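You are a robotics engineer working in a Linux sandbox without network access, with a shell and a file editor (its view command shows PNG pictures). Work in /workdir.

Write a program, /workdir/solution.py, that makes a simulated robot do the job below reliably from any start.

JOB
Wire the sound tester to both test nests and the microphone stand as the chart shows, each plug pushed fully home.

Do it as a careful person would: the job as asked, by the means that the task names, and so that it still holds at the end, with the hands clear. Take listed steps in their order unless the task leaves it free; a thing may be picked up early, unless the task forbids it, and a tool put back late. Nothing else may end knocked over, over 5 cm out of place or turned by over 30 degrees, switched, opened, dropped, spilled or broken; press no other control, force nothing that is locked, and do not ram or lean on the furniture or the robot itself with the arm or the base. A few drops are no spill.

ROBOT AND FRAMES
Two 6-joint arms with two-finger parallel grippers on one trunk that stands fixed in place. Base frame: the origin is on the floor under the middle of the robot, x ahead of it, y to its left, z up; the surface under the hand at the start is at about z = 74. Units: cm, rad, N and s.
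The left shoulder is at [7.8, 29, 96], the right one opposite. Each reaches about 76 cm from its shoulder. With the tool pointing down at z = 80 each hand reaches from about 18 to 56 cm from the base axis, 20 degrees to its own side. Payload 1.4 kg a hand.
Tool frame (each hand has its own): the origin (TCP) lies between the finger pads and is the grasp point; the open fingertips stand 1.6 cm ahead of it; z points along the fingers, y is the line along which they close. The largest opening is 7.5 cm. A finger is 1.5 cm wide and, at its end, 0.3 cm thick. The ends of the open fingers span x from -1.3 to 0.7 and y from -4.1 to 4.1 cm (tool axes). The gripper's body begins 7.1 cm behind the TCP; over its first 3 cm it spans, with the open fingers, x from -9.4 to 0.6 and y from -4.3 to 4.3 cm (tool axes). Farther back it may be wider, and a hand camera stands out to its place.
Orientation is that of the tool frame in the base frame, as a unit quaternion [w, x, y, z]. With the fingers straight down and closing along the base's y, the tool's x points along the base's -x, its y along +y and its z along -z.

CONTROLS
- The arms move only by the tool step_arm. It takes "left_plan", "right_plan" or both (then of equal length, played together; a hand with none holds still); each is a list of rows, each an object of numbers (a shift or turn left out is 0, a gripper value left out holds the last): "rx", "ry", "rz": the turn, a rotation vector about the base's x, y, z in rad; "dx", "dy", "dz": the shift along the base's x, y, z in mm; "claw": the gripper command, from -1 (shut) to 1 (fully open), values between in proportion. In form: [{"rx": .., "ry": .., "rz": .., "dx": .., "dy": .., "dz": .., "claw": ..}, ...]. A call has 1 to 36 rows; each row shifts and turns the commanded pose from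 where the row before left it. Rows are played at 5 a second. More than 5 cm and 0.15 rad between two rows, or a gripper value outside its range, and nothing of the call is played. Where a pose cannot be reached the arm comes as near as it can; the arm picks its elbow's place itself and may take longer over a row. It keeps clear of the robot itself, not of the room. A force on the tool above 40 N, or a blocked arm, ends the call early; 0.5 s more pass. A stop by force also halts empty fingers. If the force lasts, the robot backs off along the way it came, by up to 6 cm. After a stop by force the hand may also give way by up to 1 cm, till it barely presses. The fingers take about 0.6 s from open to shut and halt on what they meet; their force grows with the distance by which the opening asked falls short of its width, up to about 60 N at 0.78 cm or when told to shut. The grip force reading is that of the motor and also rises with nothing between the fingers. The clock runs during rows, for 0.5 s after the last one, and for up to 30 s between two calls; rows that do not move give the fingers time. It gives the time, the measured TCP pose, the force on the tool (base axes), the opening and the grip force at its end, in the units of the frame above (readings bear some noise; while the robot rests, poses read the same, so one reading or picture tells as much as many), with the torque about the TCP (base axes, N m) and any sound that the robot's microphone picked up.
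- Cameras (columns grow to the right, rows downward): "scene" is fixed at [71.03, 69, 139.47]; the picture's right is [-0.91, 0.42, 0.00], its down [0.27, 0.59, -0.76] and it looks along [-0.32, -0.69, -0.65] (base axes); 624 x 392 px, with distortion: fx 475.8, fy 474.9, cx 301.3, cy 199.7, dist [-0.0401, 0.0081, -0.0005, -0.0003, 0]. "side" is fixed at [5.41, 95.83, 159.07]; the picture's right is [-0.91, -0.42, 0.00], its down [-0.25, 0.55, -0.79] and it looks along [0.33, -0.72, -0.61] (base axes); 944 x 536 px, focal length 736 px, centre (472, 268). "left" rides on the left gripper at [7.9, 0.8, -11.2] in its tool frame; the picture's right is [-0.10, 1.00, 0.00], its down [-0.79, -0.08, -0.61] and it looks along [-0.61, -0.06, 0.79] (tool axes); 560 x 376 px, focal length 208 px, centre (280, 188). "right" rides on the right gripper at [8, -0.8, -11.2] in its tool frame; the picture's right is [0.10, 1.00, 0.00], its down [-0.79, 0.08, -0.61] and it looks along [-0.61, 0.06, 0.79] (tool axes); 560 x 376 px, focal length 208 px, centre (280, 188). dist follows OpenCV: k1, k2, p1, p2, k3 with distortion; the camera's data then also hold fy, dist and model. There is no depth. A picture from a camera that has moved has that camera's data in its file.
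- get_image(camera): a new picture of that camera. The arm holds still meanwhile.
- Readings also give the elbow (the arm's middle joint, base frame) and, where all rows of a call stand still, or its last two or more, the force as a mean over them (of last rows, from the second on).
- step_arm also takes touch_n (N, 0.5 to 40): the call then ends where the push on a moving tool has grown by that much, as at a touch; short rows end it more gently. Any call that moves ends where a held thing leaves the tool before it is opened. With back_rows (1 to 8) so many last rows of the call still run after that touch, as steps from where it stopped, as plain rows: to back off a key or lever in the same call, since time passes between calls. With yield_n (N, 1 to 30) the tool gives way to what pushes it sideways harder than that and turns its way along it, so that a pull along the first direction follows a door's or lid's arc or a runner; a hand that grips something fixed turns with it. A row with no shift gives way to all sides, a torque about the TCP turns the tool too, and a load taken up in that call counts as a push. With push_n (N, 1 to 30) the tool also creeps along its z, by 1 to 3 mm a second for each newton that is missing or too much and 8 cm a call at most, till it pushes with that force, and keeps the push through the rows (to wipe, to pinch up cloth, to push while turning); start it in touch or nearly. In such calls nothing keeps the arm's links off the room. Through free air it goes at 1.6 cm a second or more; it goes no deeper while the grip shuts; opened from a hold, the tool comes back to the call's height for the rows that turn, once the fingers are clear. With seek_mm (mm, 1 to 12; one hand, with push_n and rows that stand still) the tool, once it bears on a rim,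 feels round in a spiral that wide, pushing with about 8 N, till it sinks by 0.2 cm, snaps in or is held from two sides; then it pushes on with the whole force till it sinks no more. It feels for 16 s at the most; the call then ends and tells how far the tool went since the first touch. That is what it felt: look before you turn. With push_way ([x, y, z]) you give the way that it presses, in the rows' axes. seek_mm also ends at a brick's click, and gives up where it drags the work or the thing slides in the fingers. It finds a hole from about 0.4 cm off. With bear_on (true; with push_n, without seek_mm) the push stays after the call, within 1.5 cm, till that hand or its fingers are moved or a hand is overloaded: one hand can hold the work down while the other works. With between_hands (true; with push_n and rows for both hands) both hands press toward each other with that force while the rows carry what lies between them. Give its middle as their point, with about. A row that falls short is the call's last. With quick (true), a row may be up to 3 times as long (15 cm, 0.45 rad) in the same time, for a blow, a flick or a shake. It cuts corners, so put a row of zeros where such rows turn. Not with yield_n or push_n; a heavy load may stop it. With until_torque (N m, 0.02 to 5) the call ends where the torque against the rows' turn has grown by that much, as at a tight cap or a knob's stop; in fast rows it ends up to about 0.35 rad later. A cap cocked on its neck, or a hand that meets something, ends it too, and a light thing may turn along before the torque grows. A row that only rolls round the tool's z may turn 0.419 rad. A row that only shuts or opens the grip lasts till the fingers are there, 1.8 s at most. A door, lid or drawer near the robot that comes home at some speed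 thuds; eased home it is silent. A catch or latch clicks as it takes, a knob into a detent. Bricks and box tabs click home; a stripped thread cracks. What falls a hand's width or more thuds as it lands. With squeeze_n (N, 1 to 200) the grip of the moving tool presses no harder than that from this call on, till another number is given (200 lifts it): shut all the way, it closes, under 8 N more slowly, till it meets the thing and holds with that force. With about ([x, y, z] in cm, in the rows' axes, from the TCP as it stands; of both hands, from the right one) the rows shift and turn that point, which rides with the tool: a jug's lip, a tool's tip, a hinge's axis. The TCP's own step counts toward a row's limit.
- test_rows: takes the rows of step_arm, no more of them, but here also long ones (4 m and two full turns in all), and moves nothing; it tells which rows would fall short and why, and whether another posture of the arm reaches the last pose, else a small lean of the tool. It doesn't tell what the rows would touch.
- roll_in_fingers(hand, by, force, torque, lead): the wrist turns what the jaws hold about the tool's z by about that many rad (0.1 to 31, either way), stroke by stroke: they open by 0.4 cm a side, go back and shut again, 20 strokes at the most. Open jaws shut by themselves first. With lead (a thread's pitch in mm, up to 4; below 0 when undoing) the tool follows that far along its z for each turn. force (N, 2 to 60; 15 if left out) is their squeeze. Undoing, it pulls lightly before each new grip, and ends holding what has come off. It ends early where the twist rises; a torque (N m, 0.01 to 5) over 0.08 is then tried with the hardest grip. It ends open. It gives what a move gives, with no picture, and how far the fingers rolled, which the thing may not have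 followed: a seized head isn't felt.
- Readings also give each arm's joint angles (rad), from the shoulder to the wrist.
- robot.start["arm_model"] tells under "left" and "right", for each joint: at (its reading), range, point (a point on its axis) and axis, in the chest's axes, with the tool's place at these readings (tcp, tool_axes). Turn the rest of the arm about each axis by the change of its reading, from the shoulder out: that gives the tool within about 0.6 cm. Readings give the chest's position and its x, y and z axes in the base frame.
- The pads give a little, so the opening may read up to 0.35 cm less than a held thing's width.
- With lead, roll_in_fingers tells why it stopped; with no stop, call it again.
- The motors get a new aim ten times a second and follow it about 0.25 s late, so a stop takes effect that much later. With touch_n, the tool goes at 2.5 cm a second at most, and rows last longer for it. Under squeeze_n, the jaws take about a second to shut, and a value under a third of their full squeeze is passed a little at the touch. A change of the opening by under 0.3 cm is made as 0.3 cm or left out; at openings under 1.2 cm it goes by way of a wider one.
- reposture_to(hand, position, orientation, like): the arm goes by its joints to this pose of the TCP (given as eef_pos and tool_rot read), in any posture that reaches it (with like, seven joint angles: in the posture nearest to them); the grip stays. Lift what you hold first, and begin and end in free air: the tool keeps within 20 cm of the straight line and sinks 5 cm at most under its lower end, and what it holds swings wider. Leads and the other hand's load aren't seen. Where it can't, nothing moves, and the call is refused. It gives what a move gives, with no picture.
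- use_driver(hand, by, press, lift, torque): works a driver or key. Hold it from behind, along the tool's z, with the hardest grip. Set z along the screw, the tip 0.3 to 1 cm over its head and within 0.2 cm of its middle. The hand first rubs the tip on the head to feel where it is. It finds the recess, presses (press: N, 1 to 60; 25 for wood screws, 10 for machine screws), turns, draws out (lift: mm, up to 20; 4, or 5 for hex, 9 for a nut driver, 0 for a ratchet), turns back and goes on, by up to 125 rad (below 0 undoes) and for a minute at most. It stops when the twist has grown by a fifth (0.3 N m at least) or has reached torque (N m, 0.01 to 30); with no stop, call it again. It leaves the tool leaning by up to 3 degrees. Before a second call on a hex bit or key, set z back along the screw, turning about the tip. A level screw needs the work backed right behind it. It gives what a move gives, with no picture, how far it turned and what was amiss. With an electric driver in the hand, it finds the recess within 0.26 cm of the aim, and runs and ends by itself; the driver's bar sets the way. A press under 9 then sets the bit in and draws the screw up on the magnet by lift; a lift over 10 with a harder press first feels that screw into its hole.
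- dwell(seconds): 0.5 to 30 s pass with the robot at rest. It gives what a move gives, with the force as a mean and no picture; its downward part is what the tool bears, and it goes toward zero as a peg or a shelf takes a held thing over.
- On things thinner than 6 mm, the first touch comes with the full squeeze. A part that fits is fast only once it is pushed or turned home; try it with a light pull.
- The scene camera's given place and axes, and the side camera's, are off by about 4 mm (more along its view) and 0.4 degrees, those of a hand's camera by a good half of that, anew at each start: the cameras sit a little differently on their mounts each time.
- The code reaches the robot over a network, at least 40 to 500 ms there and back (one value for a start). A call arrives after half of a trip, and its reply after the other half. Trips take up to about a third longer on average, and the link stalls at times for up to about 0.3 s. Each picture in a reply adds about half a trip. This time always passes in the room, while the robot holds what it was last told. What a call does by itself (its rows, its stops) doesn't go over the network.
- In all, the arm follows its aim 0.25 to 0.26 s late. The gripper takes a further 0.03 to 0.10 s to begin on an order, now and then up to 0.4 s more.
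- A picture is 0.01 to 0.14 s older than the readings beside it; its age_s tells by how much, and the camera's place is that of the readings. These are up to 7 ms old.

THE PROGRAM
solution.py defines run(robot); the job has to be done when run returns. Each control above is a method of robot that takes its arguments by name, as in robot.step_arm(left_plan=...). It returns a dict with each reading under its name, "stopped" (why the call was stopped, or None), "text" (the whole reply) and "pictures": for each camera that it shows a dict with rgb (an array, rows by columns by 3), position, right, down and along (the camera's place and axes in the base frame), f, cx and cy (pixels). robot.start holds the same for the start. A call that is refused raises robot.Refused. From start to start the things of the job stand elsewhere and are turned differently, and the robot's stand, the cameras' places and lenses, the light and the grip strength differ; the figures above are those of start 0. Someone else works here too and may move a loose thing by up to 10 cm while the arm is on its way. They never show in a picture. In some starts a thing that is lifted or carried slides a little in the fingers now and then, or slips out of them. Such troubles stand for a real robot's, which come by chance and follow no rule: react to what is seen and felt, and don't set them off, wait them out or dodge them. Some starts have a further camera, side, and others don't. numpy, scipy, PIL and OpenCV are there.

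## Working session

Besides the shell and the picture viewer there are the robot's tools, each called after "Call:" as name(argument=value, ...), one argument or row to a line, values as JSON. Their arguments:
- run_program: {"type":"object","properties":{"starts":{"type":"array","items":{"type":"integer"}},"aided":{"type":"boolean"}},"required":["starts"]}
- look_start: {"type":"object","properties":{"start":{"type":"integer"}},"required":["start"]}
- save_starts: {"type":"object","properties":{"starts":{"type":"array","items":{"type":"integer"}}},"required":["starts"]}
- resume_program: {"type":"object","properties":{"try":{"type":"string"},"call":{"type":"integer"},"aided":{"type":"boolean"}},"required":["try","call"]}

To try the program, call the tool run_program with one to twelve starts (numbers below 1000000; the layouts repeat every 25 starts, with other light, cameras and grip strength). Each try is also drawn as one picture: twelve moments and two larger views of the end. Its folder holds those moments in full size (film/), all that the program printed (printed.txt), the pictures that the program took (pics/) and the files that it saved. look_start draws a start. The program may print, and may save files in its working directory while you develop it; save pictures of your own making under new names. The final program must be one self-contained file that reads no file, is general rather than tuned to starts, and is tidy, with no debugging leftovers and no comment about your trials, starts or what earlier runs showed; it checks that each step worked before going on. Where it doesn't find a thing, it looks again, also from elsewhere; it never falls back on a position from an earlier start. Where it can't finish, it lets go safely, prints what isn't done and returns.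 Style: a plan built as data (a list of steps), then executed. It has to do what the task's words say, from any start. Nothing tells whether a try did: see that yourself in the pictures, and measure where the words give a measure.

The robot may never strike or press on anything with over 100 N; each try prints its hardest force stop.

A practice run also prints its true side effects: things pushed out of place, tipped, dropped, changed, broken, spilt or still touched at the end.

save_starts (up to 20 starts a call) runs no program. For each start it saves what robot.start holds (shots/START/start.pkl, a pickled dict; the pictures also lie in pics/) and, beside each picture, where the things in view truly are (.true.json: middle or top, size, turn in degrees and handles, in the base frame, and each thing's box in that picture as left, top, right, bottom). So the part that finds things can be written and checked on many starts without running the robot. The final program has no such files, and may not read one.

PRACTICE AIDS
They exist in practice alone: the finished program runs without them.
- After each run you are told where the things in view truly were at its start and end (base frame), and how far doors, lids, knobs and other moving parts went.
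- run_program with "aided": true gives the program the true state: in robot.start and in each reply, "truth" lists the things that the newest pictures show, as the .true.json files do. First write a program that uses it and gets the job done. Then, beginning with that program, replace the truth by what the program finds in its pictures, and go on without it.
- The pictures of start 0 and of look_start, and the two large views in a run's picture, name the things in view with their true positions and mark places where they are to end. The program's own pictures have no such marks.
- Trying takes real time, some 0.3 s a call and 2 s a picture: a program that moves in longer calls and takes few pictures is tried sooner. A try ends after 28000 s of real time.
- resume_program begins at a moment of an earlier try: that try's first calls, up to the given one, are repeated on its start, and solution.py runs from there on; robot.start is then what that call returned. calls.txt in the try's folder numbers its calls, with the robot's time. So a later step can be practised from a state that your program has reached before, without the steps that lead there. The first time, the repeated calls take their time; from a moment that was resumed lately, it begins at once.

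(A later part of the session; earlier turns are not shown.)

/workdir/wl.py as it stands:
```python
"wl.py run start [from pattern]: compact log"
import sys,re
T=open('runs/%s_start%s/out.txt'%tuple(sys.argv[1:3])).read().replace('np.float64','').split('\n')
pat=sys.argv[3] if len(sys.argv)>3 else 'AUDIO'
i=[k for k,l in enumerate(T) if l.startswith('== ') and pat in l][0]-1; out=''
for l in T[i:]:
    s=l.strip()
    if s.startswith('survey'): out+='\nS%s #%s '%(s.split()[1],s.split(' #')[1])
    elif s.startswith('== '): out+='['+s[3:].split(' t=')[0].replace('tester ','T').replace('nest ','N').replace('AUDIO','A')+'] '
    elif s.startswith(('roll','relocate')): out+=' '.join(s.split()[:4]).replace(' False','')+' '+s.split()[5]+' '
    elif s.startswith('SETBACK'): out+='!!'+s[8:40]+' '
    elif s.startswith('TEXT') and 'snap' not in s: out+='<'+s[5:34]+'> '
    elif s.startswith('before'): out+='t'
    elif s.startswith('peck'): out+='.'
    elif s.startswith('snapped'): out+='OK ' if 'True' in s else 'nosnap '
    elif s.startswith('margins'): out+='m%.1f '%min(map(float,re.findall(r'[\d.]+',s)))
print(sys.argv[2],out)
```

```bash
cd /workdir && cat src/60_job.py
```

```text
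# ---------------------------------------------------------------- the job

LOOKOUTS = [(-19, 14, 21), (-19, -20, 21), (-14, -3, 17), (-24, -3, 18), (-16, 28, 19), (-16, -35, 19)]
TRIES = 5  # in a row for one end of a lead


class Job(Rig):
    def __init__(self, robot):
        super().__init__(robot)
        self.leads = [Lead(sockets) for sockets in CHART]
        self.views = []  # of the bench as it is now
        self.busy = None  # the arm that is down among the leads
        self.refuge = None  # where the plug that it holds can be laid down
        self.fixed_cameras = [name for name in robot.start["pictures"] if name not in HANDS]

    # ------------------------------------------------------------ getting about

    def travel(self, arm, p, R, opening=OPEN):
        """Take a hand to a pose over the top of everything, after clearing the other out of its way."""
        other = self.arms[arm.side > 0]
        if arm.side * (min(p[1], arm.pose[0][1], key=lambda y: arm.side * y) - other.pose[0][1]) < 30:
            self.park(other)
        now, axes = arm.pose
        floor = ground_height(now) + 14
        self.move(arm, *[(now + UP * (floor - now[2]), axes)] * int(now[2] < floor - 2),
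                  *[(p + UP * (14 - p[2]), R)] * int(p[2] < 12), (p, R), opening=opening)

    def park(self, arm):
        p = arm.from_base(np.array([24.0, arm.side * 38, BENCH + 24]))
        now, axes = arm.pose
        if np.linalg.norm(now - p) > 3:
            self.move(arm, (now + UP * max(14 - now[2], 0), axes), (p, tool_axes(arm.errors[9] + arm.side * 0.3, 0)))

    def arms_near(self, point):
        return sorted(self.arms, key=lambda arm: abs(wrap(arm.bearing(point) - arm.errors[9])))

    def look_from(self, place, pitches=(-0.1, 0.1, 0.3), arm=None):
        p = np.array(place, float)
        arm = arm or self.arms_near(p)[0]
        poses = [(p, tool_axes(0, pitch)) for pitch in pitches]
        self.travel(arm, *next((pose for pose in poses if arm.reaches(pose)), poses[-1]))
        return self.look(arm)

    # ------------------------------------------------------------ finding things

    def locate_station(self):
        pictures = self.robot.start["pictures"]
        for arm in self.arms:
            arm.fit_mount(pictures[arm.name])
        for reach in (None, 24, 36):
            if reach:
                for arm in self.arms:
                    self.move(arm, (np.array([reach, arm.side * (60 - reach), BENCH + 24]), tool_axes(0, 0.2)))
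                pictures = {name: self.picture(name) for name in pictures}
            views = [View(pictures[name]) for name in self.fixed_cameras]
            views += [arm.own_view(pictures[arm.name]) for arm in self.arms]
            base = next((base for base in map(find_station, views) if base is not None), None)
            if base is not None:
                self.views = []
                for arm in self.arms:
                    arm.errors[6:] = base
                    self.views.append(arm.own_view(pictures[arm.name]))
                    arm.locate(self.views[-1])
                self.follow_leads([plug for view in self.views for plug in find_plugs(view)])
                return True
        return False

    def calibrate(self, arm):
        """Learn the arm's errors from a view of the station with the hand held as for plugging."""
        y = (arm.from_base(np.array([45.0, arm.side * 18, 0]))[1] - 3 + arm.side * 14) / 2
        self.travel(arm, np.array([-9, y, 16.0]), tool_axes(0, 1.0), opening=7.5)
        arm.fit_mount(self.picture(arm.name))
        return self.look(arm).quality > PLACED or self.look_from((-14, y, 17), (0.5,), arm).quality > PLACED

    def follow_leads(self, plugs, colours=()):
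        """Update the leads of each colour that is seen in full, and of these colours anyway; gives the former."""
        whole = set()
        for colour in PLUG_RADIUS:
            leads = [lead for lead in self.leads if lead.colour == colour]
            shares, unsure = share_out(leads, distinct(plug for plug in plugs if plug.colour == colour)[:6])
            if all(plug and plug.score > SURE for share in shares for plug in share):
                whole.add(colour)
            if colour in whole or colour in colours:
                for lead, share in zip(leads, shares):
                    lead.loose = [new or old and replace(old, score=0.0) for old, new in zip(lead.loose, share)]
                    lead.mixed_up = (lead.mixed_up or unsure) and sum(map(len, shares)) > 2
        return whole

    def survey(self, *wanted):
        """Look over the bench, from more and more places, till the loose ends of the wanted leads are found."""
        colours, plugs, self.views = {lead.colour for lead in wanted}, [], []
        for place in sorted(LOOKOUTS[:2], key=lambda place: abs(place[1] - wanted[0].place[1])) + LOOKOUTS[2:]:
            self.views.append(self.look_from(place))
            plugs += find_plugs(self.views[-1])
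            if colours <= self.follow_leads(plugs):
                break
        else:
            self.follow_leads(plugs, colours)
        log('  survey', len(self.views), [round(v.quality, 2) for v in self.views], check_leads(self)); log('  margins', np.round(SPY.margins[-3:], 1)) if min(SPY.margins[-3:]) < 3 else None  #D

    def inspect(self, lead, end):
        """Look at a lying plug from both sides, as a stiff cable may hold its rear up."""
        plug = lead.loose[end]
        above = np.r_[plug.middle[:2], 12.0]
        arm = self.arms_near(above)[0]
        places = [np.minimum(above + [2, 0, 0] + aside * plug.aside, [-13, 99, 99]) for aside in (-10, 10)]
        places.sort(key=lambda place: np.linalg.norm(place - arm.pose[0]))
        views = [self.look_from(place, arm=arm) for place in places]
        sightings = [sighting(view, plug) for view in views]
        if all(sightings):
            lead.loose[end] = in_depth(views, sightings)
        self.views += views
        log('   inspect', [round(v.quality, 2) for v in views], [bool(s) for s in sightings], check_plug(lead.loose[end]))  #D

    def emptied(self, lead):
        """Those of the lead's seated sockets that look empty from two sides."""
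        empty = list(lead.seated)
        for aside in (0, 5):
            if empty:
                view = self.look_from((-12, lead.place[1] - aside * np.sign(lead.place[1]), 13), (0.65,))
                log('  final', lead.sockets, '#%d %.2f' % (SPY.pic, view.quality), [round(hole_contrast(view, s), 2) for s in empty])  #D
                empty = [socket for socket in empty if view.quality > PLACED and hole_contrast(view, socket) > 0.42]
        return empty

    def check_sockets(self):
        """If a plug was heard to pop out unbidden, find it and count it as loose again; True if all are still in."""
        lost = [(lead, socket) for lead in self.leads if "pop" in self.heard for socket in self.emptied(lead)]
        for lead, socket in lost:
            lead.seated.remove(socket)
            lead.stuck.discard(socket)
            lead.loose.append(None)
        return not lost

    # ------------------------------------------------------------ handling plugs

    @property
    def seated(self):
        return [socket for lead in self.leads for socket in lead.seated]

    def begin_handling(self, arm, p, R):
        self.park(self.arms[arm.side > 0])
        self.travel(arm, p, R)
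        self.busy = arm

    def touch_down(self, arm, p, R, opening):
        """Feel for the bench with the fingertips, then rise to the pose if that is higher."""
        low = p - max(p[2] + (FINGER[:2] @ R[2]).min() - 0.1, 0) * UP
        self.move(arm, (p + 1.3 * UP, R), speed=2, within=0.15, opening=opening)
        self.press(arm, [(low + height * UP, R) for height in (0.9, 0.6, 0.3, 0.0, -0.25)], [0, 0, 0, 1, 3])
        log('    contact', arm.pose[0] - low, SPY.last[arm.name + '_force'], 'rise %.2f open %.2f' % (p[2] - low[2], arm.opening))  #D
        if np.linalg.norm((arm.pose[0] - p).clip([-np.inf, -np.inf, 0])) > 0.9:
            raise Setback("the fingers can't get down to the plug")
        if p[2] > arm.pose[0][2] + 0.35:
            self.move(arm, (p - 0.1 * UP, R), speed=0.3, free=False)
        else:
            self.press(arm, [arm.pose], [1])

    def pick(self, arm, grip, lead, end):
        """Take an end of a lead from where it lies, and lift it."""
        p, R = grip.pose(lead.loose[end])
        self.begin_handling(arm, p + 5 * UP, R)
        plug = sighting(self.look(arm), lead.loose[end])
        if not plug or not grip.fits(arm, plug, self.seated, 0.01):
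            raise Setback("the plug isn't where it was")
        lead.loose[end] = plug
        log('    above', check_plug(plug), 'crowd %.2f' % crowding(self.views, plug))  #D
        room = 1.1 if crowding(self.views, plug) < 0.08 else 0.4
        self.touch_down(arm, *grip.pose(plug), 2 * PLUG_RADIUS[plug.colour] + room)
        self.take_hold(arm, in_fingers(plug, *arm.pose))
        p, R = arm.pose
        self.move(arm, (p + 7 * UP, R), speed=1.5)
        arm.check_hold()

    def put_down(self, arm, spot):
        """Lay the held plug on a spot, and rise."""
        x, y, _ = -spot.way * np.sign(arm.held.way[0])
        R = tool_axes(np.arctan2(y, x), 0)
        p = spot.middle - R @ arm.held.middle
        p[2] = max(FINGER[0, 2], arm.held.tip[2] + 0.3, arm.held.at(-4)[2] + 0.3) + 0.2
        self.move(arm, (p + 5 * UP, R), (p + UP, R), speed=2)
        self.press(arm, [(p + height * UP, R) for height in (0.5, 0.0)], [0, 0])
        self.let_go(arm)
        self.move(arm, (p + 7 * UP, R), speed=2, free=False)

    def arms_for(self, socket):
        """The arms that can work at a socket, the nearer first."""
        near, far = self.arms_near(socket_place(socket))
        work = Socket(self, far, socket)
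        return [near, far] if abs(wrap(work.bearing - far.errors[9])) < 0.68 and work.in_reach() else [near]

    def spot_for(self, lead, plug, arm, pin_ahead, next_arm):
        """Where an arm can lay down a plug so that the next can take it from straight above; None if nowhere."""
        return next((spot for spot in free_spots(self.views, lead, plug)[:2000]
                     if Grip(0, pin_ahead).fits(arm, spot, self.seated)
                     and Grip(0).fits(next_arm, spot, self.seated, 0.25)), None)

    def ways_to_fetch(self, lead, socket):
        """The ways to take up a loose end of the lead for the socket, the best first."""
        arms, side = self.arms_for(socket), np.sign(socket_place(socket)[1] - lead.place[1])

        def cost(way):
            earlier = [old for old in lead.tried if np.linalg.norm(old.place - way.place) < 1.5]
            return (6 * max(crowding(self.views, lead.loose[way.end]), 0.1) - 0.03 * side * way.place[1]
                    + abs(way.grip.pitch + 0.05) + 0.4 * (way.arm is not arms[0]) + 2 * (not way.onward)
                    + way.grip.pin_ahead + sum(1 + 4 * ((old.arm, old.grip) == (way.arm, way.grip)) for old in earlier))

        return sorted((Fetch(end, arm, grip, plug.middle, arm in arms and not grip.pin_ahead and grip.pitch < 0.4)
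                       for (end, plug), arm, grip in itertools.product(enumerate(lead.loose), self.arms, GRIPS)
                       if plug and plug.score > 0 and grip.fits(arm, plug, self.seated, 0.1)), key=cost)

    def advance(self, lead):
        """Get one more end of the lead home, or at least to a better place; False if none can be taken up."""
        self.survey(lead)
        y = np.mean([plug.middle[1] for plug in lead.loose if plug] or lead.place[1])
        socket = min(set(lead.sockets) - set(lead.seated), key=lambda name: abs(socket_place(name)[1] - y))
        log('== %s t=%.0f' % (socket, SPY.time), 'crowd', np.array([crowding(self.views, p) for p in lead.loose if p]))  #D
        ways = self.ways_to_fetch(lead, socket)
        for way in ways[:8]:
            spot = self.spot_for(lead, lead.loose[way.end], way.arm, way.grip.pin_ahead, self.arms_for(socket)[0])
            if way.onward or spot:
                break
        else:
            return False
        stranded = bool(lead.tried) and len({way.end for way in ways}) < len(lead.loose)
        twin = next((other for other in self.leads if other.colour == lead.colour and other is not lead), None)
        tangled = twin and lead.crosses(twin) and not lead.hoists
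        lead.tried.append(way)
        self.inspect(lead, way.end)
        log('   roll' if way.onward else '   relocate', way.arm.name, '%.1f' % way.grip.pitch, way.grip.pin_ahead, check_plug(lead.loose[way.end]), *(['->', spot.nose, spot.way] if spot and not way.onward else []))  #D
        self.refuge = spot or lead.loose[way.end]
        self.pick(way.arm, way.grip, lead, way.end)
        lead.loose[way.end] = self.refuge
        if lead.mixed_up and lead.seated and not way.grip.pin_ahead and not self.is_tethered(way.arm, lead):
            lead.loose, self.refuge = twin.loose[:1], clearing(self.views, twin, way.arm)
            self.hoist(way.arm, twin)
        elif (stranded or tangled) and lead.hoists < 3 and not way.grip.pin_ahead:
            self.refuge = clearing(self.views, lead, way.arm)
            log('   TEXT hoist', self.refuge.nose)  #D
            self.hoist(way.arm, lead)
        elif way.onward and way.arm.held.middle[2] < 1.5:
            work = Socket(self, way.arm, socket)
            if not work.has_slant:
                work.give_slant(lead, y, self.seated)
            work.approach()
            lead.failures[socket] += 1
            if not work.plug_in(lead.failures[socket] - 1):
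                lead.stuck.add(socket)
            lead.failures[socket] = 0
            lead.seated.append(socket)
            del lead.loose[way.end]
            way.arm.held = None
            work.retreat()
        else:
            self.put_down(way.arm, self.refuge)
        return True

    def hoist(self, arm, lead):
        """Lift a lead clear of everything by its held end, and lay it on the open bench."""
        lead.hoists += 1
        lead.loose = [self.refuge, None]
        for pose in hoisting(arm, self.refuge):
            self.move(arm, pose, speed=2)
        self.put_down(arm, self.refuge)

    def is_tethered(self, arm, lead):
        """Whether the held end is this lead's own: then the cable holds it back on a way off from the seated end."""
        try:
            for pose in stretching(arm, socket_place(lead.seated[0])):
                self.move(arm, pose, speed=1.5, free=False)
        except Stopped:
            lead.mixed_up = False
        log('   TEXT tethered', not lead.mixed_up, arm.pose[0], SPY.misses[-1])  #D
        arm.check_hold()
        return not lead.mixed_up

    def lay_out_anew(self, lead):
        """Unplug and hoist a lead whose other end is out of sight or reach."""
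        socket = lead.seated[0]
        arm = self.arms_for(socket)[0]
        self.refuge = clearing(self.views, lead, arm)
        log('== unplug', socket, self.refuge.nose)  #D
        self.begin_handling(arm, socket_place(socket) + [-14, 0, 9], tool_axes(0, 0.5))
        Socket(self, arm, socket).unplug()
        lead.seated, lead.stuck = [], set()
        self.hoist(arm, lead)

    def rise(self, arm):
        p, R = arm.pose
        self.move(arm, (p + UP * max(ground_height(p, 4.0) + 8 - p[2], 0), R), speed=1, free=False)

    def recover(self):
        """Free the busy hand, lay down what it still holds, and bring each command back in step with its arm."""
        def works(action, *details):
            try:
                action(arm, *details)
            except (Setback, self.robot.Refused) as trouble:
                print(f"{arm.name} arm: {trouble}")
                log('   TEXT recover', action.__name__, trouble)  #D
                return False
            return True

        for arm in self.arms:
            if arm is self.busy:
                if not works(self.rise) or arm.holds():
                    works(self.back_out)
                if arm.holds():
                    works(self.put_down, self.refuge)
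                works(self.let_go)
                works(self.rise)
            works(self.settle)

    def attempt(self, action, lead):
        """Do something to a lead, and recover from a setback in it; False if there was no way to begin."""
        self.busy = None
        try:
            return action(lead)
        except Setback as trouble:
            print(f"{lead.colour} lead: {trouble}")
            log('   SETBACK', trouble)  #D
            self.recover()
            return True

    def persist(self, lead):
        """Advance a lead till it is joined, or till an end has had all its tries."""
        for ends in (2, 1):
            for _ in range(TRIES):
                if len(lead.loose) != ends or not self.attempt(self.advance, lead):
                    break

    def join(self, lead, anew):
        """Bring both ends of a lead home; while the second can't be brought there, begin anew up to so many times."""
        self.persist(lead)
        for _ in range(anew):
            if lead.loose and lead.seated:
                self.attempt(self.lay_out_anew, lead)
                self.persist(lead)
        return not lead.loose and not lead.stuck

    def find_leads(self):
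        self.survey(*self.leads)
        return True

    def clear(self, arm):
        self.park(arm)
        return arm.held is None


# ---------------------------------------------------------------- the plan

@dataclass
class Step:
    what: str
    action: partial  # tells whether it has worked
    vital: bool = False


def make_plan(job):
    def wiring(anew):
        return [*[Step("join {} to {}".format(*lead.sockets), partial(job.join, lead, anew)) for lead in job.leads],
                Step("have all plugs stay in their sockets", partial(job.check_sockets))]

    return [
        Step("find the tester", partial(job.locate_station), vital=True),
        *[Step(f"calibrate the {arm.name} arm", partial(job.calibrate, arm)) for arm in job.arms],
        Step("find the leads", partial(job.find_leads)),
        *wiring(anew=2),
        *wiring(anew=1),  # the later rounds only make up for what is missing
        *wiring(anew=0),
        *[Step(f"take the {arm.name} hand clear", partial(job.clear, arm)) for arm in job.arms],
    ]


def run(robot):
    robot = spy(robot)  #D
    job, done = Job(robot), {}
    for step in make_plan(job):
        try:
            done[step.what] = step.action()
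        except (Setback, robot.Refused) as trouble:
            print(f"{step.what}: {trouble}")
            log('   SETBACK', step.what, trouble)  #D
            done[step.what] = False
            job.recover()
        if step.vital and not done[step.what]:
            break
    missing = [what for what, worked in done.items() if not worked]
    print("Not done: " + "; ".join(missing) if missing else "All leads are plugged in.")
    finish(job)  #D
```

```bash
cd /workdir && cat src/10_base.py src/37_leads.py src/55_grips.py
```

```text
"""Wires the sound tester to both test nests and the microphone stand.

The hand cameras find the station and the plugs, and the station's known build shows where each hand truly is. A plug
is picked off the bench, tilted in the fingers on a box's edge, set into its socket and pushed till it snaps in.
"""
import itertools
import re
from dataclasses import dataclass, replace
from functools import partial

import cv2
import numpy as np
from scipy import ndimage
from scipy.spatial.transform import Rotation

HANDS = ("left", "right")
UP = np.array([0.0, 0.0, 1.0])


class Setback(Exception):
    """A step didn't work and has to be tried afresh."""


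class Stopped(Setback):
    """A move ended before its last row."""


def turn(vector):
    return cv2.Rodrigues(np.asarray(vector, float))[0]


def turn_between(start, end):
    return Rotation.from_matrix(end @ start.T).as_rotvec()


def unit(v):
    return v / np.maximum(np.linalg.norm(v, axis=-1, keepdims=True), 1e-9)


def wrap(angle):
    return (angle + np.pi) % (2 * np.pi) - np.pi


def heading(angle):
    return np.array([np.cos(angle), np.sin(angle), 0.0])


def tool_axes(yaw, pitch):
    """Fingers down, leant forward by pitch, then turned about the vertical by yaw."""
    return turn([0, 0, yaw]) @ turn([0, -pitch, 0]) @ np.diag([-1.0, 1.0, -1.0])




# ---------------------------------------------------------------- leads

CHART = [("tester MIC", "stand MIC"), ("tester POWER 2", "nest 2 POWER"), ("tester POWER 1", "nest 1 POWER"),
         ("tester AUDIO 2", "nest 2 AUDIO"), ("tester AUDIO 1", "nest 1 AUDIO")]
SURE = 0.62  # score of a plug that is surely one


class Lead:
    """The lead that is to join two sockets."""

    def __init__(self, sockets):
        self.sockets, self.colour = sockets, SOCKETS[sockets[0]][2]
        self.place = np.mean([socket_place(name) for name in sockets], 0)
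        self.loose = [None, None]  # its unplugged ends, as last seen
        self.seated = []
        self.stuck = set()  # the sockets in which an end stands without having snapped in
        self.tried = []  # the ways in which its ends have been taken up
        self.failures = dict.fromkeys(sockets, 0)  # at getting an end into each socket
        self.hoists = 0
        self.mixed_up = False  # whether its loose ends may be confused with those of its twin, of the same colour
        self.blocked = []  # the places on the boxes' edges at which an end wouldn't tilt

    def strain(self, plug):
        """How far this end would be from a seated one, as a share of the cable's length."""
        length = BODY_LENGTH + RELIEF_LENGTH
        return max([np.linalg.norm(socket_place(name) + UP * length - plug.at(-length)) for name in self.seated],
                   default=0) / CABLE_LENGTH

    def crosses(self, other):
        """Whether two wholly loose leads may lie across each other, by how their cables run on from their plugs."""
        def course(lead):
            points = np.concatenate([plug.at(-np.arange(0, 16, 0.5)) for plug in lead.loose])
            return points[points[:, 0] < max(FRONT, points[0, 0] + 1), :2]

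        return sum(map(bool, self.loose + other.loose)) == 4 and line_gap(course(self), course(other)) < 3

    def edges(self, socket, seated):
        """Places at which to tilt an end, the best first: near its socket, and clear of plugs and blocked places."""
        def gaps(y, places):
            return np.abs([place[1] - y for place in places])

        def cost(edge):
            y = edge[1]
            barred = (abs(y - self.place[1]) > 18 or any(gaps(y, map(socket_place, self.seated)) > 25.3)
                      or any(gaps(y, map(socket_place, seated)) < 2.2))
            return barred, abs(y - socket_place(socket)[1]) + 5 * np.maximum(6 - gaps(y, self.blocked), 0).sum()

        return sorted((np.array([FRONT, y, high[2]]) for low, high, _ in BODIES.values()
                       for y in np.arange(low[1] + 1.3, high[1] - 1.25, 0.05)), key=cost)

    def sides(self, edge, y):
        """From how far aside to bring an end to an edge in one try after another, if the lead lies at this y."""
        gap = (socket_place(self.seated[0])[1] if self.seated else y) - edge[1]
        away = np.clip(23 - abs(gap), 0, 9) if self.seated else 9
        return np.copysign(1, gap) * np.array([0, 9, -away, 9])

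    def surprise(self, plugs):
        """How unlikely it is that these are its loose ends now; None stands for an end that isn't seen."""
        def rarity(*gaps):
            return np.log1p(sum(np.sum(np.square(gap)) for gap in gaps))

        def drift(old, new):
            shift, way = new.middle - old.middle, unit(old.way + new.way)
            drag = min(shift @ way, 0) * way  # a cable draws its plug along rear first
            return 0.4 * rarity(shift - drag / 2, 2 * (new.way - old.way)) + 0.8 * rarity((shift - drag) / 2.5)

        def relation(a, b):
            axes = np.array([a.way, a.aside])
            return np.r_[axes @ (b.middle - a.middle), 3 * axes @ b.way]

        doubt = moved = 0
        for old, new in zip(self.loose, plugs):
            if new is None:
                doubt += 8
            else:
                doubt += 10 * max(0.75 - new.score, 0) + 10 * (self.strain(new) > 1.1)
                moved += drift(old, new) if old else rarity((new.middle - self.place)[1] / 15)
        if len(plugs) == 2 and all(plugs):
            if all(self.loose):
                moved = min(moved, 1 + 0.8 * rarity(relation(*plugs) - relation(*self.loose)))
            else:  # a lead is laid out with its ends side by side
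                moved += rarity(np.abs(relation(*plugs)) - [0, 5, 3, 0])
        return doubt + moved


def share_out(leads, plugs):
    """The likeliest sharing of plugs among the loose ends of leads of their colour, and whether it has a rival."""
    def shares(lead):
        picks = set(itertools.permutations([*range(len(plugs)), -1, -1], len(lead.loose)))
        return [(lead.surprise([(plugs + [None])[i] for i in pick]), pick) for pick in sorted(picks)]

    def taken(picks):
        return sorted(i for pick in picks for i in pick if i >= 0)

    def pairing(picks):
        return {frozenset([*lead.seated, *pick]) for lead, pick in zip(leads, picks)}

    choices = [tuple(zip(*choice)) for choice in itertools.product(*map(shares, leads))]
    choices = [(sum(costs), picks) for costs, picks in choices if len(set(taken(picks))) == len(taken(picks))]
    least, best = min(choices)
    SPY.margins.append(min([cost - least for cost, picks in choices if taken(picks) == taken(best) and pairing(picks) != pairing(best)], default=99))  #D
    rivals = [picks for cost, picks in choices
              if cost < least + 1.2 and taken(picks) == taken(best) and pairing(picks) != pairing(best)]
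    return [[(plugs + [None])[i] for i in pick] for pick in best], bool(rivals)


def distinct(plugs):
    """The best of each set of sightings of one plug."""
    kept = []
    for plug in sorted(plugs, key=lambda plug: -plug.score):
        if all(line_gap(plug.body, other.body) > 0.9 for other in kept):
            kept.append(plug)
    return kept


def clutter(views, points):
    """For points on the bench: 1 where a lead lies, 0 where it is bare, and a half where no view shows it."""
    least = np.full(np.shape(points)[:-1], 2.0)
    for view in views:
        leads = np.max([paint_map(view, colour) for colour in PLUG_RADIUS], 0)
        least = np.where(view.sees(points), np.minimum(least, sample(leads, view.project(points))), least)
    return np.where(least > 1, 0.5, least)


def beside(plug, alongs, asides):
    """A grid of points around a lying plug."""
    along, aside = (m.reshape(-1, 1) for m in np.meshgrid(alongs, asides))
    return plug.nose + along * plug.way + aside * plug.aside


def crowding(views, plug):
    """How much lies where the fingers have to go."""
    asides = np.outer([-1, 1], PLUG_RADIUS[plug.colour] + np.array([0.5, 0.75, 1.0]))
    return clutter(views, beside(plug, np.linspace(-2.8, -0.2, 9), asides)).mean()


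# ---------------------------------------------------------------- grips


@dataclass(frozen=True)
class Grip:
    """A way to take a lying plug from above."""
    pitch: float
    pin_ahead: bool = False

    def pose(self, plug):
        """The tool's pose with the fingers on both sides of the plug, their tips level with its underside."""
        x, y, _ = plug.way if self.pin_ahead else -plug.way
        R = tool_axes(np.arctan2(y, x), self.pitch)
        p = plug.middle - 1.1 * R[:, 2]
        p[2] = plug.middle[2] - PLUG_RADIUS[plug.colour] - (FINGER[:2] @ R[2]).min() + 0.1
        return p, R

    def fits(self, arm, plug, seated, margin=0.05):
        """Whether the arm can take a plug so, clear of its trunk, the station and the plugs in the seated sockets."""
        p, R = self.pose(plug)
        bulk = arm.bulk(p, R, OPEN)
        ground = ground_height(bulk, 0.6 + 5 * margin, seated)
        return ((self.pitch <= 0 or p[0] > -16) and (bulk[:, 2] > ground + 0.5)[ground > plug.middle[2]].all()
                and arm.reaches((p, R), margin) and arm.reaches((p + 6 * UP, R), 0.01))


GRIPS = [Grip(pitch, pin_ahead) for pin_ahead in (False, True) for pitch in (0.0, -0.3, 0.3, 0.6, 0.9)]


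def in_fingers(plug, p, R):
    """A plug in the frame of the tool that has closed on it at this pose."""
    plug = plug.moved(-R.T @ p, R.T)
    way = unit(plug.way * [1, 0, 1])
    return replace(plug, nose=plug.middle * [1, 0, 1] + way * BODY_LENGTH / 2, way=way)


def free_spots(views, lead, plug):
    """Poses on the bench to which a plug can be taken, the best first: clear, and with the cable straight behind."""
    anchor = socket_place(lead.seated[0]) if lead.seated else plug.at(-14)
    spots, costs = [], []
    for x, y, yaw in itertools.product(np.arange(-26, -13, 1.5), np.arange(-38, 31, 2.0), np.arange(-6, 7) / 4):
        spot = Plug(plug.colour, np.array([x, y, PLUG_RADIUS[plug.colour]]), -heading(yaw), plug.score)
        distance = np.linalg.norm(spot.nose - plug.nose)
        if 3 < distance < 32 and lead.strain(spot) < 0.92:
            bend = wrap(np.arctan2(*(anchor - spot.middle)[1::-1]) - yaw)
            spots.append(spot)
            costs.append(0.1 * distance + 0.05 * abs(y - lead.place[1]) + 0.2 * abs(x + 21) + 0.5 * abs(yaw)
                         + 2 * max(abs(bend) - 0.15, 0) + 0.5 * np.linalg.norm(spot.way - plug.way)
                         + 15 * max(lead.strain(spot) - 0.62, 0))
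    areas = np.array([beside(spot, np.arange(-4, 2, 0.4), np.arange(-2.4, 2.5, 0.4)) for spot in spots])
    return [spots[i] for i in np.argsort(costs + 40 * clutter(views, areas).mean(1))]


def hoisting(arm, spot):
    """The poses through which a lead is hoisted till its far end dangles, on the way to a spot for the held end."""
    places = [np.array([x, spot.nose[1] - arm.side * 20, z]) for x, z in ((-10, 34), (-13, 42), (-16, 50), (-22, 38))]
    return [(place, tool_axes(arm.bearing(place), place[2] / 38)) for place in places]


def stretching(arm, anchor):
    """The poses that take a held end low over the bench, in small steps, to beyond its reach from an anchor."""
    return [(anchor + 2 * UP - (CABLE_LENGTH + more) * heading(-arm.side), tool_axes(-0.3 * arm.side, 0))
            for more in range(-6, 12, 2)]


def clearing(views, lead, arm):
    """The spot at which an arm can lay down one end of a hoisted lead with the most room for the rest."""
    def cost(spot):
        area = spot.nose + np.mgrid[-3:10:0.3, -11:8:0.3, :1].reshape(3, -1).T * [1, arm.side, 1]
        return (not Grip(0).fits(arm, spot, ()), sum(not arm.reaches(pose) for pose in hoisting(arm, spot)),
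                clutter(views, area).mean() + 0.002 * abs(area[:, 1].mean() - lead.place[1]))

    return min((Plug(lead.colour, np.array([-24, y, PLUG_RADIUS[lead.colour]]), heading(np.pi - arm.side * 0.8), 1.0)
                for y in range(-34, 30, 2)), key=cost)


@dataclass
class Fetch:
    """A way to take up an end of a lead."""
    end: int
    arm: Arm
    grip: Grip
    place: np.ndarray
    onward: bool  # to the socket; else it is laid down elsewhere, for another grip or the other arm
```

```bash
cd /workdir && cat src/40_arm.py src/50_motion.py
```

```text
# ---------------------------------------------------------------- the arms

JOINTS = [0, 1, 3, 4, 5, 6]
FINGER = np.array([(0.56, 0, 1.6), (-0.5, 0, 1.6), (0.56, 0.3, 1.6), (-0.5, 0.3, 1.6), (0.56, 2.4, -5.2),
                   (0.6, 0, -7.1), (0.6, 2.5, -7.1), (-8.2, 0, -7.1), (-8.2, 2.5, -7.1),
                   (-2.4, 0.5, -0.5), (-4.1, 1.0, -2.5)])
FINGER_LINES = np.array([((0.55, 2.39, -5.16), (0.56, 0.735, -1.23)), ((0.56, 0.735, -1.23), (0.56, 0.25, 1.49)),
                         ((-0.85, -0.02, 1.25), (-4.12, 0.165, -2.5))])
PALM = np.array(list(itertools.product(np.linspace(-9.4, 0.6, 4), (-4.3, 0, 4.3), (-7.1, -9.0, -11.0, -13.0))))
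WRIST = np.array([-4.4, 0, -16.65])


def gripper_parts(opening):
    """Corners of the two fingers and of the palm, in the tool's frame."""
    return [(FINGER + [0, opening / 2, 0]) * [1, side, 1] for side in (-1, 1)] + [PALM]


class Arm:
    """One arm's kinematics: as its motors read them, and as they truly are in the station's frame."""

    def __init__(self, name, start):
        model, chest = start["arm_model"][name], np.array(start["chest position"])
        axes = np.array(start["chest axes"])
        self.name, self.side = name, 1 if name == "left" else -1
        self.zero, self.limits = np.array(model["at"])[JOINTS], np.array(model["range"])[JOINTS]
        self.pivots = chest + np.array(model["point"])[JOINTS] @ axes
        self.axes = unit(np.array(model["axis"])[JOINTS] @ axes)
        self.tool = chest + model["tcp"] @ axes, Rotation.from_matrix((model["tool_axes"] @ axes).T).as_matrix()
        self.take_reading(start)
        camera, (p, R, _) = View(start["pictures"][name]), self.as_read(self.q)
        self.mount = self.given_mount = R.T @ (camera.p - p), R.T @ camera.R
        self.mount_quality = 0.3
        self.errors = np.zeros(10)  # of the six joints, then the base's place and heading in the station's frame
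        self.doubt = np.diag([0.04] * 6 + [1.0, 1.0, 0.7, 0.01]) ** 2
        self.seen_at = self.q
        self.command = p, R
        self.sag = np.zeros(6)  # what the joints need on top of their aim to carry the arm
        self.held = None  # the plug in the fingers, in the tool's frame

    def take_reading(self, reply):
        w, *xyz = reply[self.name + "_tool_rot"]
        self.q = self.solve(np.array(reply[self.name + "_eef_pos"]), Rotation.from_quat([*xyz, w]).as_matrix(),
                            np.array(reply[self.name + "_joint angles"])[JOINTS], self.as_read)[0]
        self.opening, self.force = reply[self.name + "_opening"], np.linalg.norm(reply[self.name + "_force"])

    def holds(self):
        return self.held is not None and self.opening > 2 * PLUG_RADIUS[self.held.colour] - 0.4

    def check_hold(self):
        if not self.holds():
            raise Setback("there is no plug between the fingers")

    def as_read(self, q):
        """The tool's place, axes and Jacobian in the base frame."""
        R, shift, pivots, axes = np.eye(3), np.zeros(3), [], []
        for pivot, axis, angle in zip(self.pivots, self.axes, q - self.zero):
            pivots.append(R @ pivot + shift)
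            axes.append(R @ axis)
            R = R @ turn(axis * angle)
            shift = pivots[-1] - R @ pivot
        p = R @ self.tool[0] + shift
        return p, R @ self.tool[1], np.c_[np.cross(axes, p - pivots), axes].T

    def truly(self, q):
        """The tool's place, axes and Jacobian in the station's frame."""
        p, R, J = self.as_read(q + self.errors[:6])
        base = turn(UP * self.errors[9])
        return base @ p + self.errors[6:9], base @ R, np.r_[base @ J[:3], base @ J[3:]]

    @property
    def pose(self):
        return self.truly(self.q)[:2]

    def solve(self, p, R, q, model=None):
        """The joint angles that come nearest to a pose, and by how much they miss it."""
        scale, (low, high), best = np.repeat([1.0, 20.0], 3), self.limits.T, (q, np.inf)
        for _ in range(40):
            now_p, now_R, J = (model or self.truly)(q)
            miss, J = np.r_[p - now_p, turn_between(now_R, R)] * scale, J * scale[:, None]
            size = np.linalg.norm(miss)
            gain, best = best[1] - size, (q, size) if size < best[1] else best
            if size < 0.003 or abs(gain) < 0.001 * size:
                break
            J[:, np.where(J.T @ miss < 0, q <= low, q >= high)] = 0
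            step = np.linalg.solve(J.T @ J + (0.3 + 20 * size) * np.eye(6), J.T @ miss)
            q = np.clip(q + step / max(1, np.abs(step).max() / 0.4), low, high)
        return best

    def from_base(self, point):
        return turn(UP * self.errors[9]) @ point + self.errors[6:9]

    def from_shoulder(self, point):
        return (point - self.from_base(self.pivots[0]))[:2]

    def bearing(self, point):
        return np.arctan2(*self.from_shoulder(point)[::-1])

    def reaches(self, pose, margin=0.05):
        """Whether a pose lies within the joints' ranges, and not too far across in front of the trunk."""
        q, miss = self.solve(*pose, self.zero)
        across = -self.side * wrap(self.bearing(pose[0] + pose[1] @ WRIST) - self.errors[9])
        return miss < 0.05 and np.abs(q[:, None] - self.limits).min() > margin and across < 1.05 - margin

    def bulk(self, p, R, opening):
        """Points on the gripper, and on the wrist's motor, which stands out in the arm's plane."""
        wrist = p + R @ WRIST
        aside = heading(self.bearing(wrist) + np.pi / 2)
        axis = unit(np.cross(R[:, 2], aside))
        motor = [wrist + s * axis + 3 * turn(axis * k * np.pi / 4) @ aside for s in (4, 7, 10) for k in range(8)]
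        return np.r_[p + np.concatenate(gripper_parts(opening)) @ R.T, motor]

    def fit_mount(self, picture):
        """Find how the camera sits on the hand from the outline of the empty fingers; the best fit is kept."""
        view, shares = View(picture), np.linspace(0.15, 0.85, 10)[:, None, None]
        start, run = FINGER_LINES[:, 0] + [0, self.opening / 2, 0], FINGER_LINES[:, 1] - FINGER_LINES[:, 0]
        points, tangents = (np.concatenate([m * [1, side, 1] for side in (1, -1)]).reshape(-1, 3)
                            for m in (start + shares * run, unit(run) + 0 * shares))

        def mount(x):
            return self.given_mount[0] + x[:3], turn(x[3:]) @ self.given_mount[1]

        x = np.zeros(6)
        for reach in (12, 8, 5, 3, 2):
            view.p, view.R = mount(x)
            pixels, normals = across(view, points, tangents)
            offset, weights = find_edges(view, pixels, normals, reach)
            x, _, error = fit_edges(lambda x: view.project(points, *mount(x)), x, np.zeros(6),
                                    np.diag(np.repeat([0.25, 0.003], 3) ** -2.0), pixels + offset[:, None] * normals,
                                    normals, weights, 0.35 * reach + 0.3)
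        quality = np.mean((np.abs(error) < 0.5) * weights)
        if quality > self.mount_quality:
            self.mount, self.mount_quality = mount(x), quality

    def place_camera(self, view):
        p, R, _ = self.truly(self.q)
        view.p, view.R = p + R @ self.mount[0], R @ self.mount[1]

    def own_view(self, picture):
        """The hand's picture, placed in the station's frame, with the gripper masked out."""
        view = View(picture)
        R = view.R @ self.given_mount[1].T
        self.q = self.solve(view.p - R @ self.given_mount[0], R, self.q, self.as_read)[0]
        for part in gripper_parts(self.opening):
            hull = cv2.convexHull(view.project(part, *self.mount).astype(np.int32))
            cv2.fillConvexPoly(view.free, hull, 0)
        view.free = cv2.erode(view.free, np.ones((5, 5)))
        self.place_camera(view)
        return view

    def locate(self, view, loaded=False):
        """Place the view by the station in it, and learn the arm's errors from that unless a load bends it."""
        drift = 0.002 ** 2 + 0.012 ** 2 * np.linalg.norm(self.q - self.seen_at) + 0.015 ** 2 * loaded
        doubt = self.doubt + np.diag([drift] * 6 + [0] * 4)
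        p, _, J = self.truly(self.q)
        H = np.c_[J, np.eye(6)[:, :3], np.r_[np.cross(UP, p - self.errors[6:9]), UP]]
        before = H @ doubt @ H.T
        fits = []
        for reaches, by_colour in (((3, 2, 2), False), ((8, 5, 3, 2, 2), False), ((8, 5, 3, 2, 2), True)):
            self.place_camera(view)
            fits.append(register(view, p, before, reaches, by_colour) + (view.p, view.R))
            if len(fits) > 1 and max(fit[0] for fit in fits) > 0.7:
                break
        quality, change, after, view.p, view.R = max(fits, key=lambda fit: fit[0])
        if quality < PLACED:
            self.place_camera(view)
        elif not loaded:
            gain = doubt @ H.T @ np.linalg.inv(before)
            self.errors = self.errors + gain @ change
            self.doubt, self.seen_at = doubt - gain @ (before - after) @ gain.T, self.q
        return quality

    def pose_in(self, view):
        """The tool's pose as the view's place gives it."""
        R = view.R @ self.mount[1].T
        return view.p - R @ self.mount[0], R


# ---------------------------------------------------------------- motion

OPEN = 2.4  # cm between the fingers on their way to a plug
STIFFNESS = np.array([80.0, 80, 80, 10, 10, 10]) * 100  # N cm per rad
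PLAY = np.array([8.0, 15, 14, 15, 11, 11]) / 1000  # rad by which friction keeps a joint behind its command


def claw(opening):
    return float(np.clip(opening / 3.75 - 1, -1, 1))


def glide(arm, start, end, speed):
    """Poses from start to end, one for each row, easing in and out. Wide turns go the way that the joints can."""
    shift, spin = end[0] - start[0], turn_between(start[1], end[1])
    first, last = (arm.solve(*pose, arm.zero)[0] for pose in (start, end))
    wide = np.linalg.norm(spin) > 1.2
    angle = max(np.linalg.norm(spin), wide * np.abs(last - first).max())
    count = int(np.ceil(1.3 * max(np.linalg.norm(shift) / speed, angle / min(0.05 * speed, 0.13), 0.1)))
    shares = [t - 0.3 * np.sin(2 * np.pi * t) / (2 * np.pi) for t in np.arange(1, count + 1) / count]
    return [(start[0] + s * shift, arm.truly(first + s * (last - first))[1] if wide else turn(s * spin) @ start[1])
            for s in shares]


class Rig:
    """Moves the arms in the station's frame, making up for their softness and friction."""

    def __init__(self, robot):
        self.robot = robot
        self.arms = [Arm(name, robot.start) for name in HANDS]
        self.heard = set()  # a plug snaps as it goes home, and pops as it comes out

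    def listen(self, reply):
        self.heard |= {sound for sound in ("snap", "pop") if re.search("heard:.*" + sound, reply["text"])}

    def take(self, reply):
        self.listen(reply)
        for arm in self.arms:
            arm.take_reading(reply)

    def send(self, arm, rows, **options):
        for first in range(0, len(rows), 36):
            reply = self.robot.step_arm(**{arm.name + "_plan": rows[first:first + 36]}, **options)
            self.take(reply)
            if reply["stopped"]:
                arm.command = arm.as_read(arm.q)[:2]
                raise Stopped(reply["stopped"])

    def grip(self, arm, opening, squeeze=200):
        self.send(arm, [{"claw": claw(opening)}] + [{"dx": 0.0}] * 3, squeeze_n=squeeze)

    def take_hold(self, arm, held):
        self.grip(arm, 0)
        log('    shut %.2f' % arm.opening)  #D
        arm.held = held
        arm.check_hold()

    def let_go(self, arm):
        arm.held = None
        self.grip(arm, OPEN)

    def play(self, arm, angles, opening=None):
        """Command these joint angles, one set a row, then let the arm settle."""
        rows = []
        for q in angles:
            p, R, _ = arm.as_read(np.clip(q, *arm.limits.T))
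            shift, spin = p - arm.command[0], turn_between(arm.command[1], R)
            count = int(max(np.linalg.norm(shift) / 4.9, np.linalg.norm(spin) / 0.148)) + 1
            step = np.r_[10 * shift, spin] / count
            rows += [dict(zip(("dx", "dy", "dz", "rx", "ry", "rz"), step.tolist()))] * count
            arm.command = p, R
        if opening is not None:
            rows[0] = dict(rows[0], claw=claw(opening))
        self.send(arm, rows + [{"dx": 0.0}] * 2)

    def lead(self, arm, poses):
        """Commands that take the arm through the poses, the last aim, and which way each joint ends up going."""
        q, anchor, way, angles = arm.q, arm.q, np.zeros(6), []
        for p, R in poses:
            q = arm.solve(p, R, q)[0]
            moved = np.abs(q - anchor) > 0.002
            way, anchor = np.where(moved, np.sign(q - anchor), way), np.where(moved, q, anchor)
            angles.append(q + arm.sag + way * PLAY)
        return angles, q, way

    def move(self, arm, *waypoints, speed=3.5, opening=None, within=None, free=True):
        """Go through the waypoints; with within, correct the last till it is met to so many cm."""
        for _ in range(5):
            stops = (arm.pose,) + waypoints
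            poses = [pose for start, end in zip(stops, stops[1:]) for pose in glide(arm, start, end, speed)]
            angles, aim, way = self.lead(arm, poses)
            self.play(arm, angles, opening)
            SPY.misses.append((SPY.n, np.linalg.norm(arm.pose[0] - arm.truly(aim)[0]), arm.force, free))  #D
            if np.linalg.norm(arm.pose[0] - arm.truly(aim)[0]) > 2.5 or arm.force > 15:
                self.settle(arm)
                raise Stopped("something holds the hand back")
            if free:
                arm.sag = np.clip(arm.sag + 0.7 * (aim - arm.q) * np.abs(way), -0.08, 0.08)
            if within is None or np.linalg.norm(arm.pose[0] - waypoints[-1][0]) < within:
                break
            waypoints, opening = waypoints[-1:], None

    def back_out(self, arm):
        """Take the hand low onto the open bench, out from under any cable that arches over it."""
        p, R = arm.pose
        self.move(arm, (np.r_[min(p[0], -8), p[1], max(p[2], 4.8)], R),
                  (np.r_[min(p[0], -16), p[1], 4.8], tool_axes(0, 0)), speed=2.5, free=False)

    def press(self, arm, poses, forces, point=np.zeros(3), way=-UP):
        """Go through the poses, one a row, pushing this way at a point of the tool with these forces."""
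        angles = self.lead(arm, poses)[0]
        _, R, J = arm.truly(arm.q)
        give = J.T @ np.r_[way, np.cross(R @ point, way)] / STIFFNESS
        self.play(arm, [q + force * give for q, force in zip(angles, forces)])

    def settle(self, arm):
        """Make the arm's command the pose at which it stands."""
        p, R, _ = arm.as_read(arm.q)
        x, y, z, w = Rotation.from_matrix(R).as_quat().tolist()
        self.take(self.robot.reposture_to(hand=arm.name, position=p.tolist(), orientation=[w, x, y, z]))
        arm.command = p, R

    def picture(self, camera):
        reply = self.robot.get_image(camera=camera)
        self.listen(reply)
        return reply["pictures"][camera]

    def look(self, arm, loaded=False):
        view = arm.own_view(self.picture(arm.name))
        view.quality = arm.locate(view, loaded)
        return view
```

```bash
cd /workdir && python3 wl.py 031 538 | cut -c1-220 | head -150
```

```text
538 
S1 #345 w (-26,-9,18)0.9 (-27,-4,18)0.9 | w (-23,3,-6)0.9 (-23,8,-7)0.8 [TA 2] roll left 0.0 w(-27.3,-4.2,18)0.95 <hoist [-24.   20.    0.6]> 
S2 #373 w (-23,19,-92)0.9 (-20,10,-78)0.9 | w (-18,-3,78)1.0 (-18,8,-61)0.9 m0.6 [TA 2] !!something holds the hand back 
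S2 #383 w (-24,19,-91)0.9 (-21,10,-78)0.9 | w (-18,-3,79)1.0 (-18,7,-61)0.9 [TA 2] roll left 0.0 w(-20.5,10.3,-78)0.94 t.OK 
S2 #435 w (-24,19,-91)0.9 | w (-18,-3,79)1.0 (-18,8,-61)0.9 [N2 A] !!something holds the hand back 
S2 #445 w (-24,19,-91)0.9 | w (-18,-3,77)0.9 (-18,8,-61)0.9 [N2 A] !!something holds the hand back 
S2 #455 w (-24,19,-91)0.9 | w (-18,-3,78)0.9 (-18,8,-63)0.9 [N2 A] !!something holds the hand back 
S2 #465 w (-24,19,-93)0.9 | w (-18,-2,78)0.9 (-18,8,-62)0.9 [N2 A] !!something holds the hand back 
S2 #475 w (-24,19,-91)0.9 | w (-18,-3,79)1.0 (-18,8,-61)0.9 [N2 A] !!something holds the hand back [unplug TA 2 [-24.    6.    0.6]] <494 heard: pop> 
S2 #508 w (-24,6,-82)0.9 (-24,-12,116)1.0 | w (-11,-2,95)0.9 (-23,19,-96)0.9 m0.0 [TA 2] roll left 0.0 w(-23.8,5.8,-82)0.93 t.OK 
S2 #557 w (-24,-13,24)0.9 | w (-11,-2,96)0.7 (-23,19,-96)0.9 [N2 A] roll right 0.0 w(-23.9,-12.7,24)0.95 <tethered True [-18.06 -30.71 > t..OK 
S1 #627 w (-11,-3,95)0.9 (-24,19,-91)0.9 [TA 1] !!something holds the hand back 
S1 #635 w (-11,-3,95)0.9 (-24,19,-93)0.9 [TA 1] !!something holds the hand back 
S1 #643 w (-11,-3,96)0.9 (-23,19,-95)0.9 [TA 1] relocate right 0.3 w(-10.7,-2.7,96)0.86 
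S1 #667 w (-17,-2,67)0.9 (-23,19,-97)0.9 [TA 1] roll left 0.0 w(-16.8,-2.3,67)0.91 t.OK 
S1 #712 w (-16,17,-78)0.9 [N1 A] roll left 0.0 w(-16.5,16.8,-78)0.92 t.OK 
```

```bash
cd /workdir && cat cl.py | head -30; python3 cl.py 031 538 436 446 | cut -c1-260; ls runs | tail -30
```

```text
"cl.py run start from to: calls"
import pickle,numpy as np,sys
np.set_printoptions(precision=2,suppress=True,linewidth=200)
C=pickle.load(open('runs/%s_start%s/calls.pkl'%tuple(sys.argv[1:3]),'rb'))
for n,k,kw,r in C[int(sys.argv[3])-1:int(sys.argv[4])]:
    if k=='step_arm':
        a='left' if 'left_plan' in kw else 'right'
        rows=kw[a+'_plan']; s=np.array([[x.get(c,0) for c in ('dx','dy','dz')] for x in rows]).sum(0)/10
        print(n,a[0],len(rows),s.round(1),np.round(r[a+'_eef_pos'],1),np.round(r[a+'_force']),np.array(r[a+'_joint angles'])[[0,1,3,4,5,6]],r[a+'_opening'])
    elif k!='get_image': print(n,k)
436 l 7 [ 5.8  4.1 -9.1] [35.  28.3 86.5] [-4.  0. -1.] [0.06 0.49 1.73 1.1  1.58 0.03] 2.37
438 l 9 [-20.    0.4   0.3] [20.8 29.  86.6] [9. 1. 6.] [ 0.07 -0.02  2.37  0.97  1.58  0.04] 2.37
439 reposture_to
440 reposture_to
441 reposture_to
442 r 3 [ 0.4 -0.1  0.5] [29.1 -9.4 95.2] [-3. -1. -1.] [0.61 0.38 1.51 1.36 1.51 0.63] 2.37
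444 l 7 [ 8.  -4.   8.8] [28.6 25.4 95.4] [-4.  1. -3.] [0.17 0.19 1.77 1.38 1.57 0.14] 2.37
446 l 7 [ 6.9  3.8 -9.4] [35.1 28.3 86.3] [-4. -0. -0.] [0.06 0.49 1.73 1.09 1.58 0.03] 2.37
026_start319
026_start320
026_start322
027_start305
028_start305
029_start305
030_start400
030_start401
030_start402
030_start403
030_start404
030_start405
030_start406
030_start407
030_start408
030_start409
030_start410
030_start411
031_start501
031_start505
031_start506
031_start509
031_start512
031_start513
031_start514
031_start515
031_start517
031_start519
031_start520
031_start538
```

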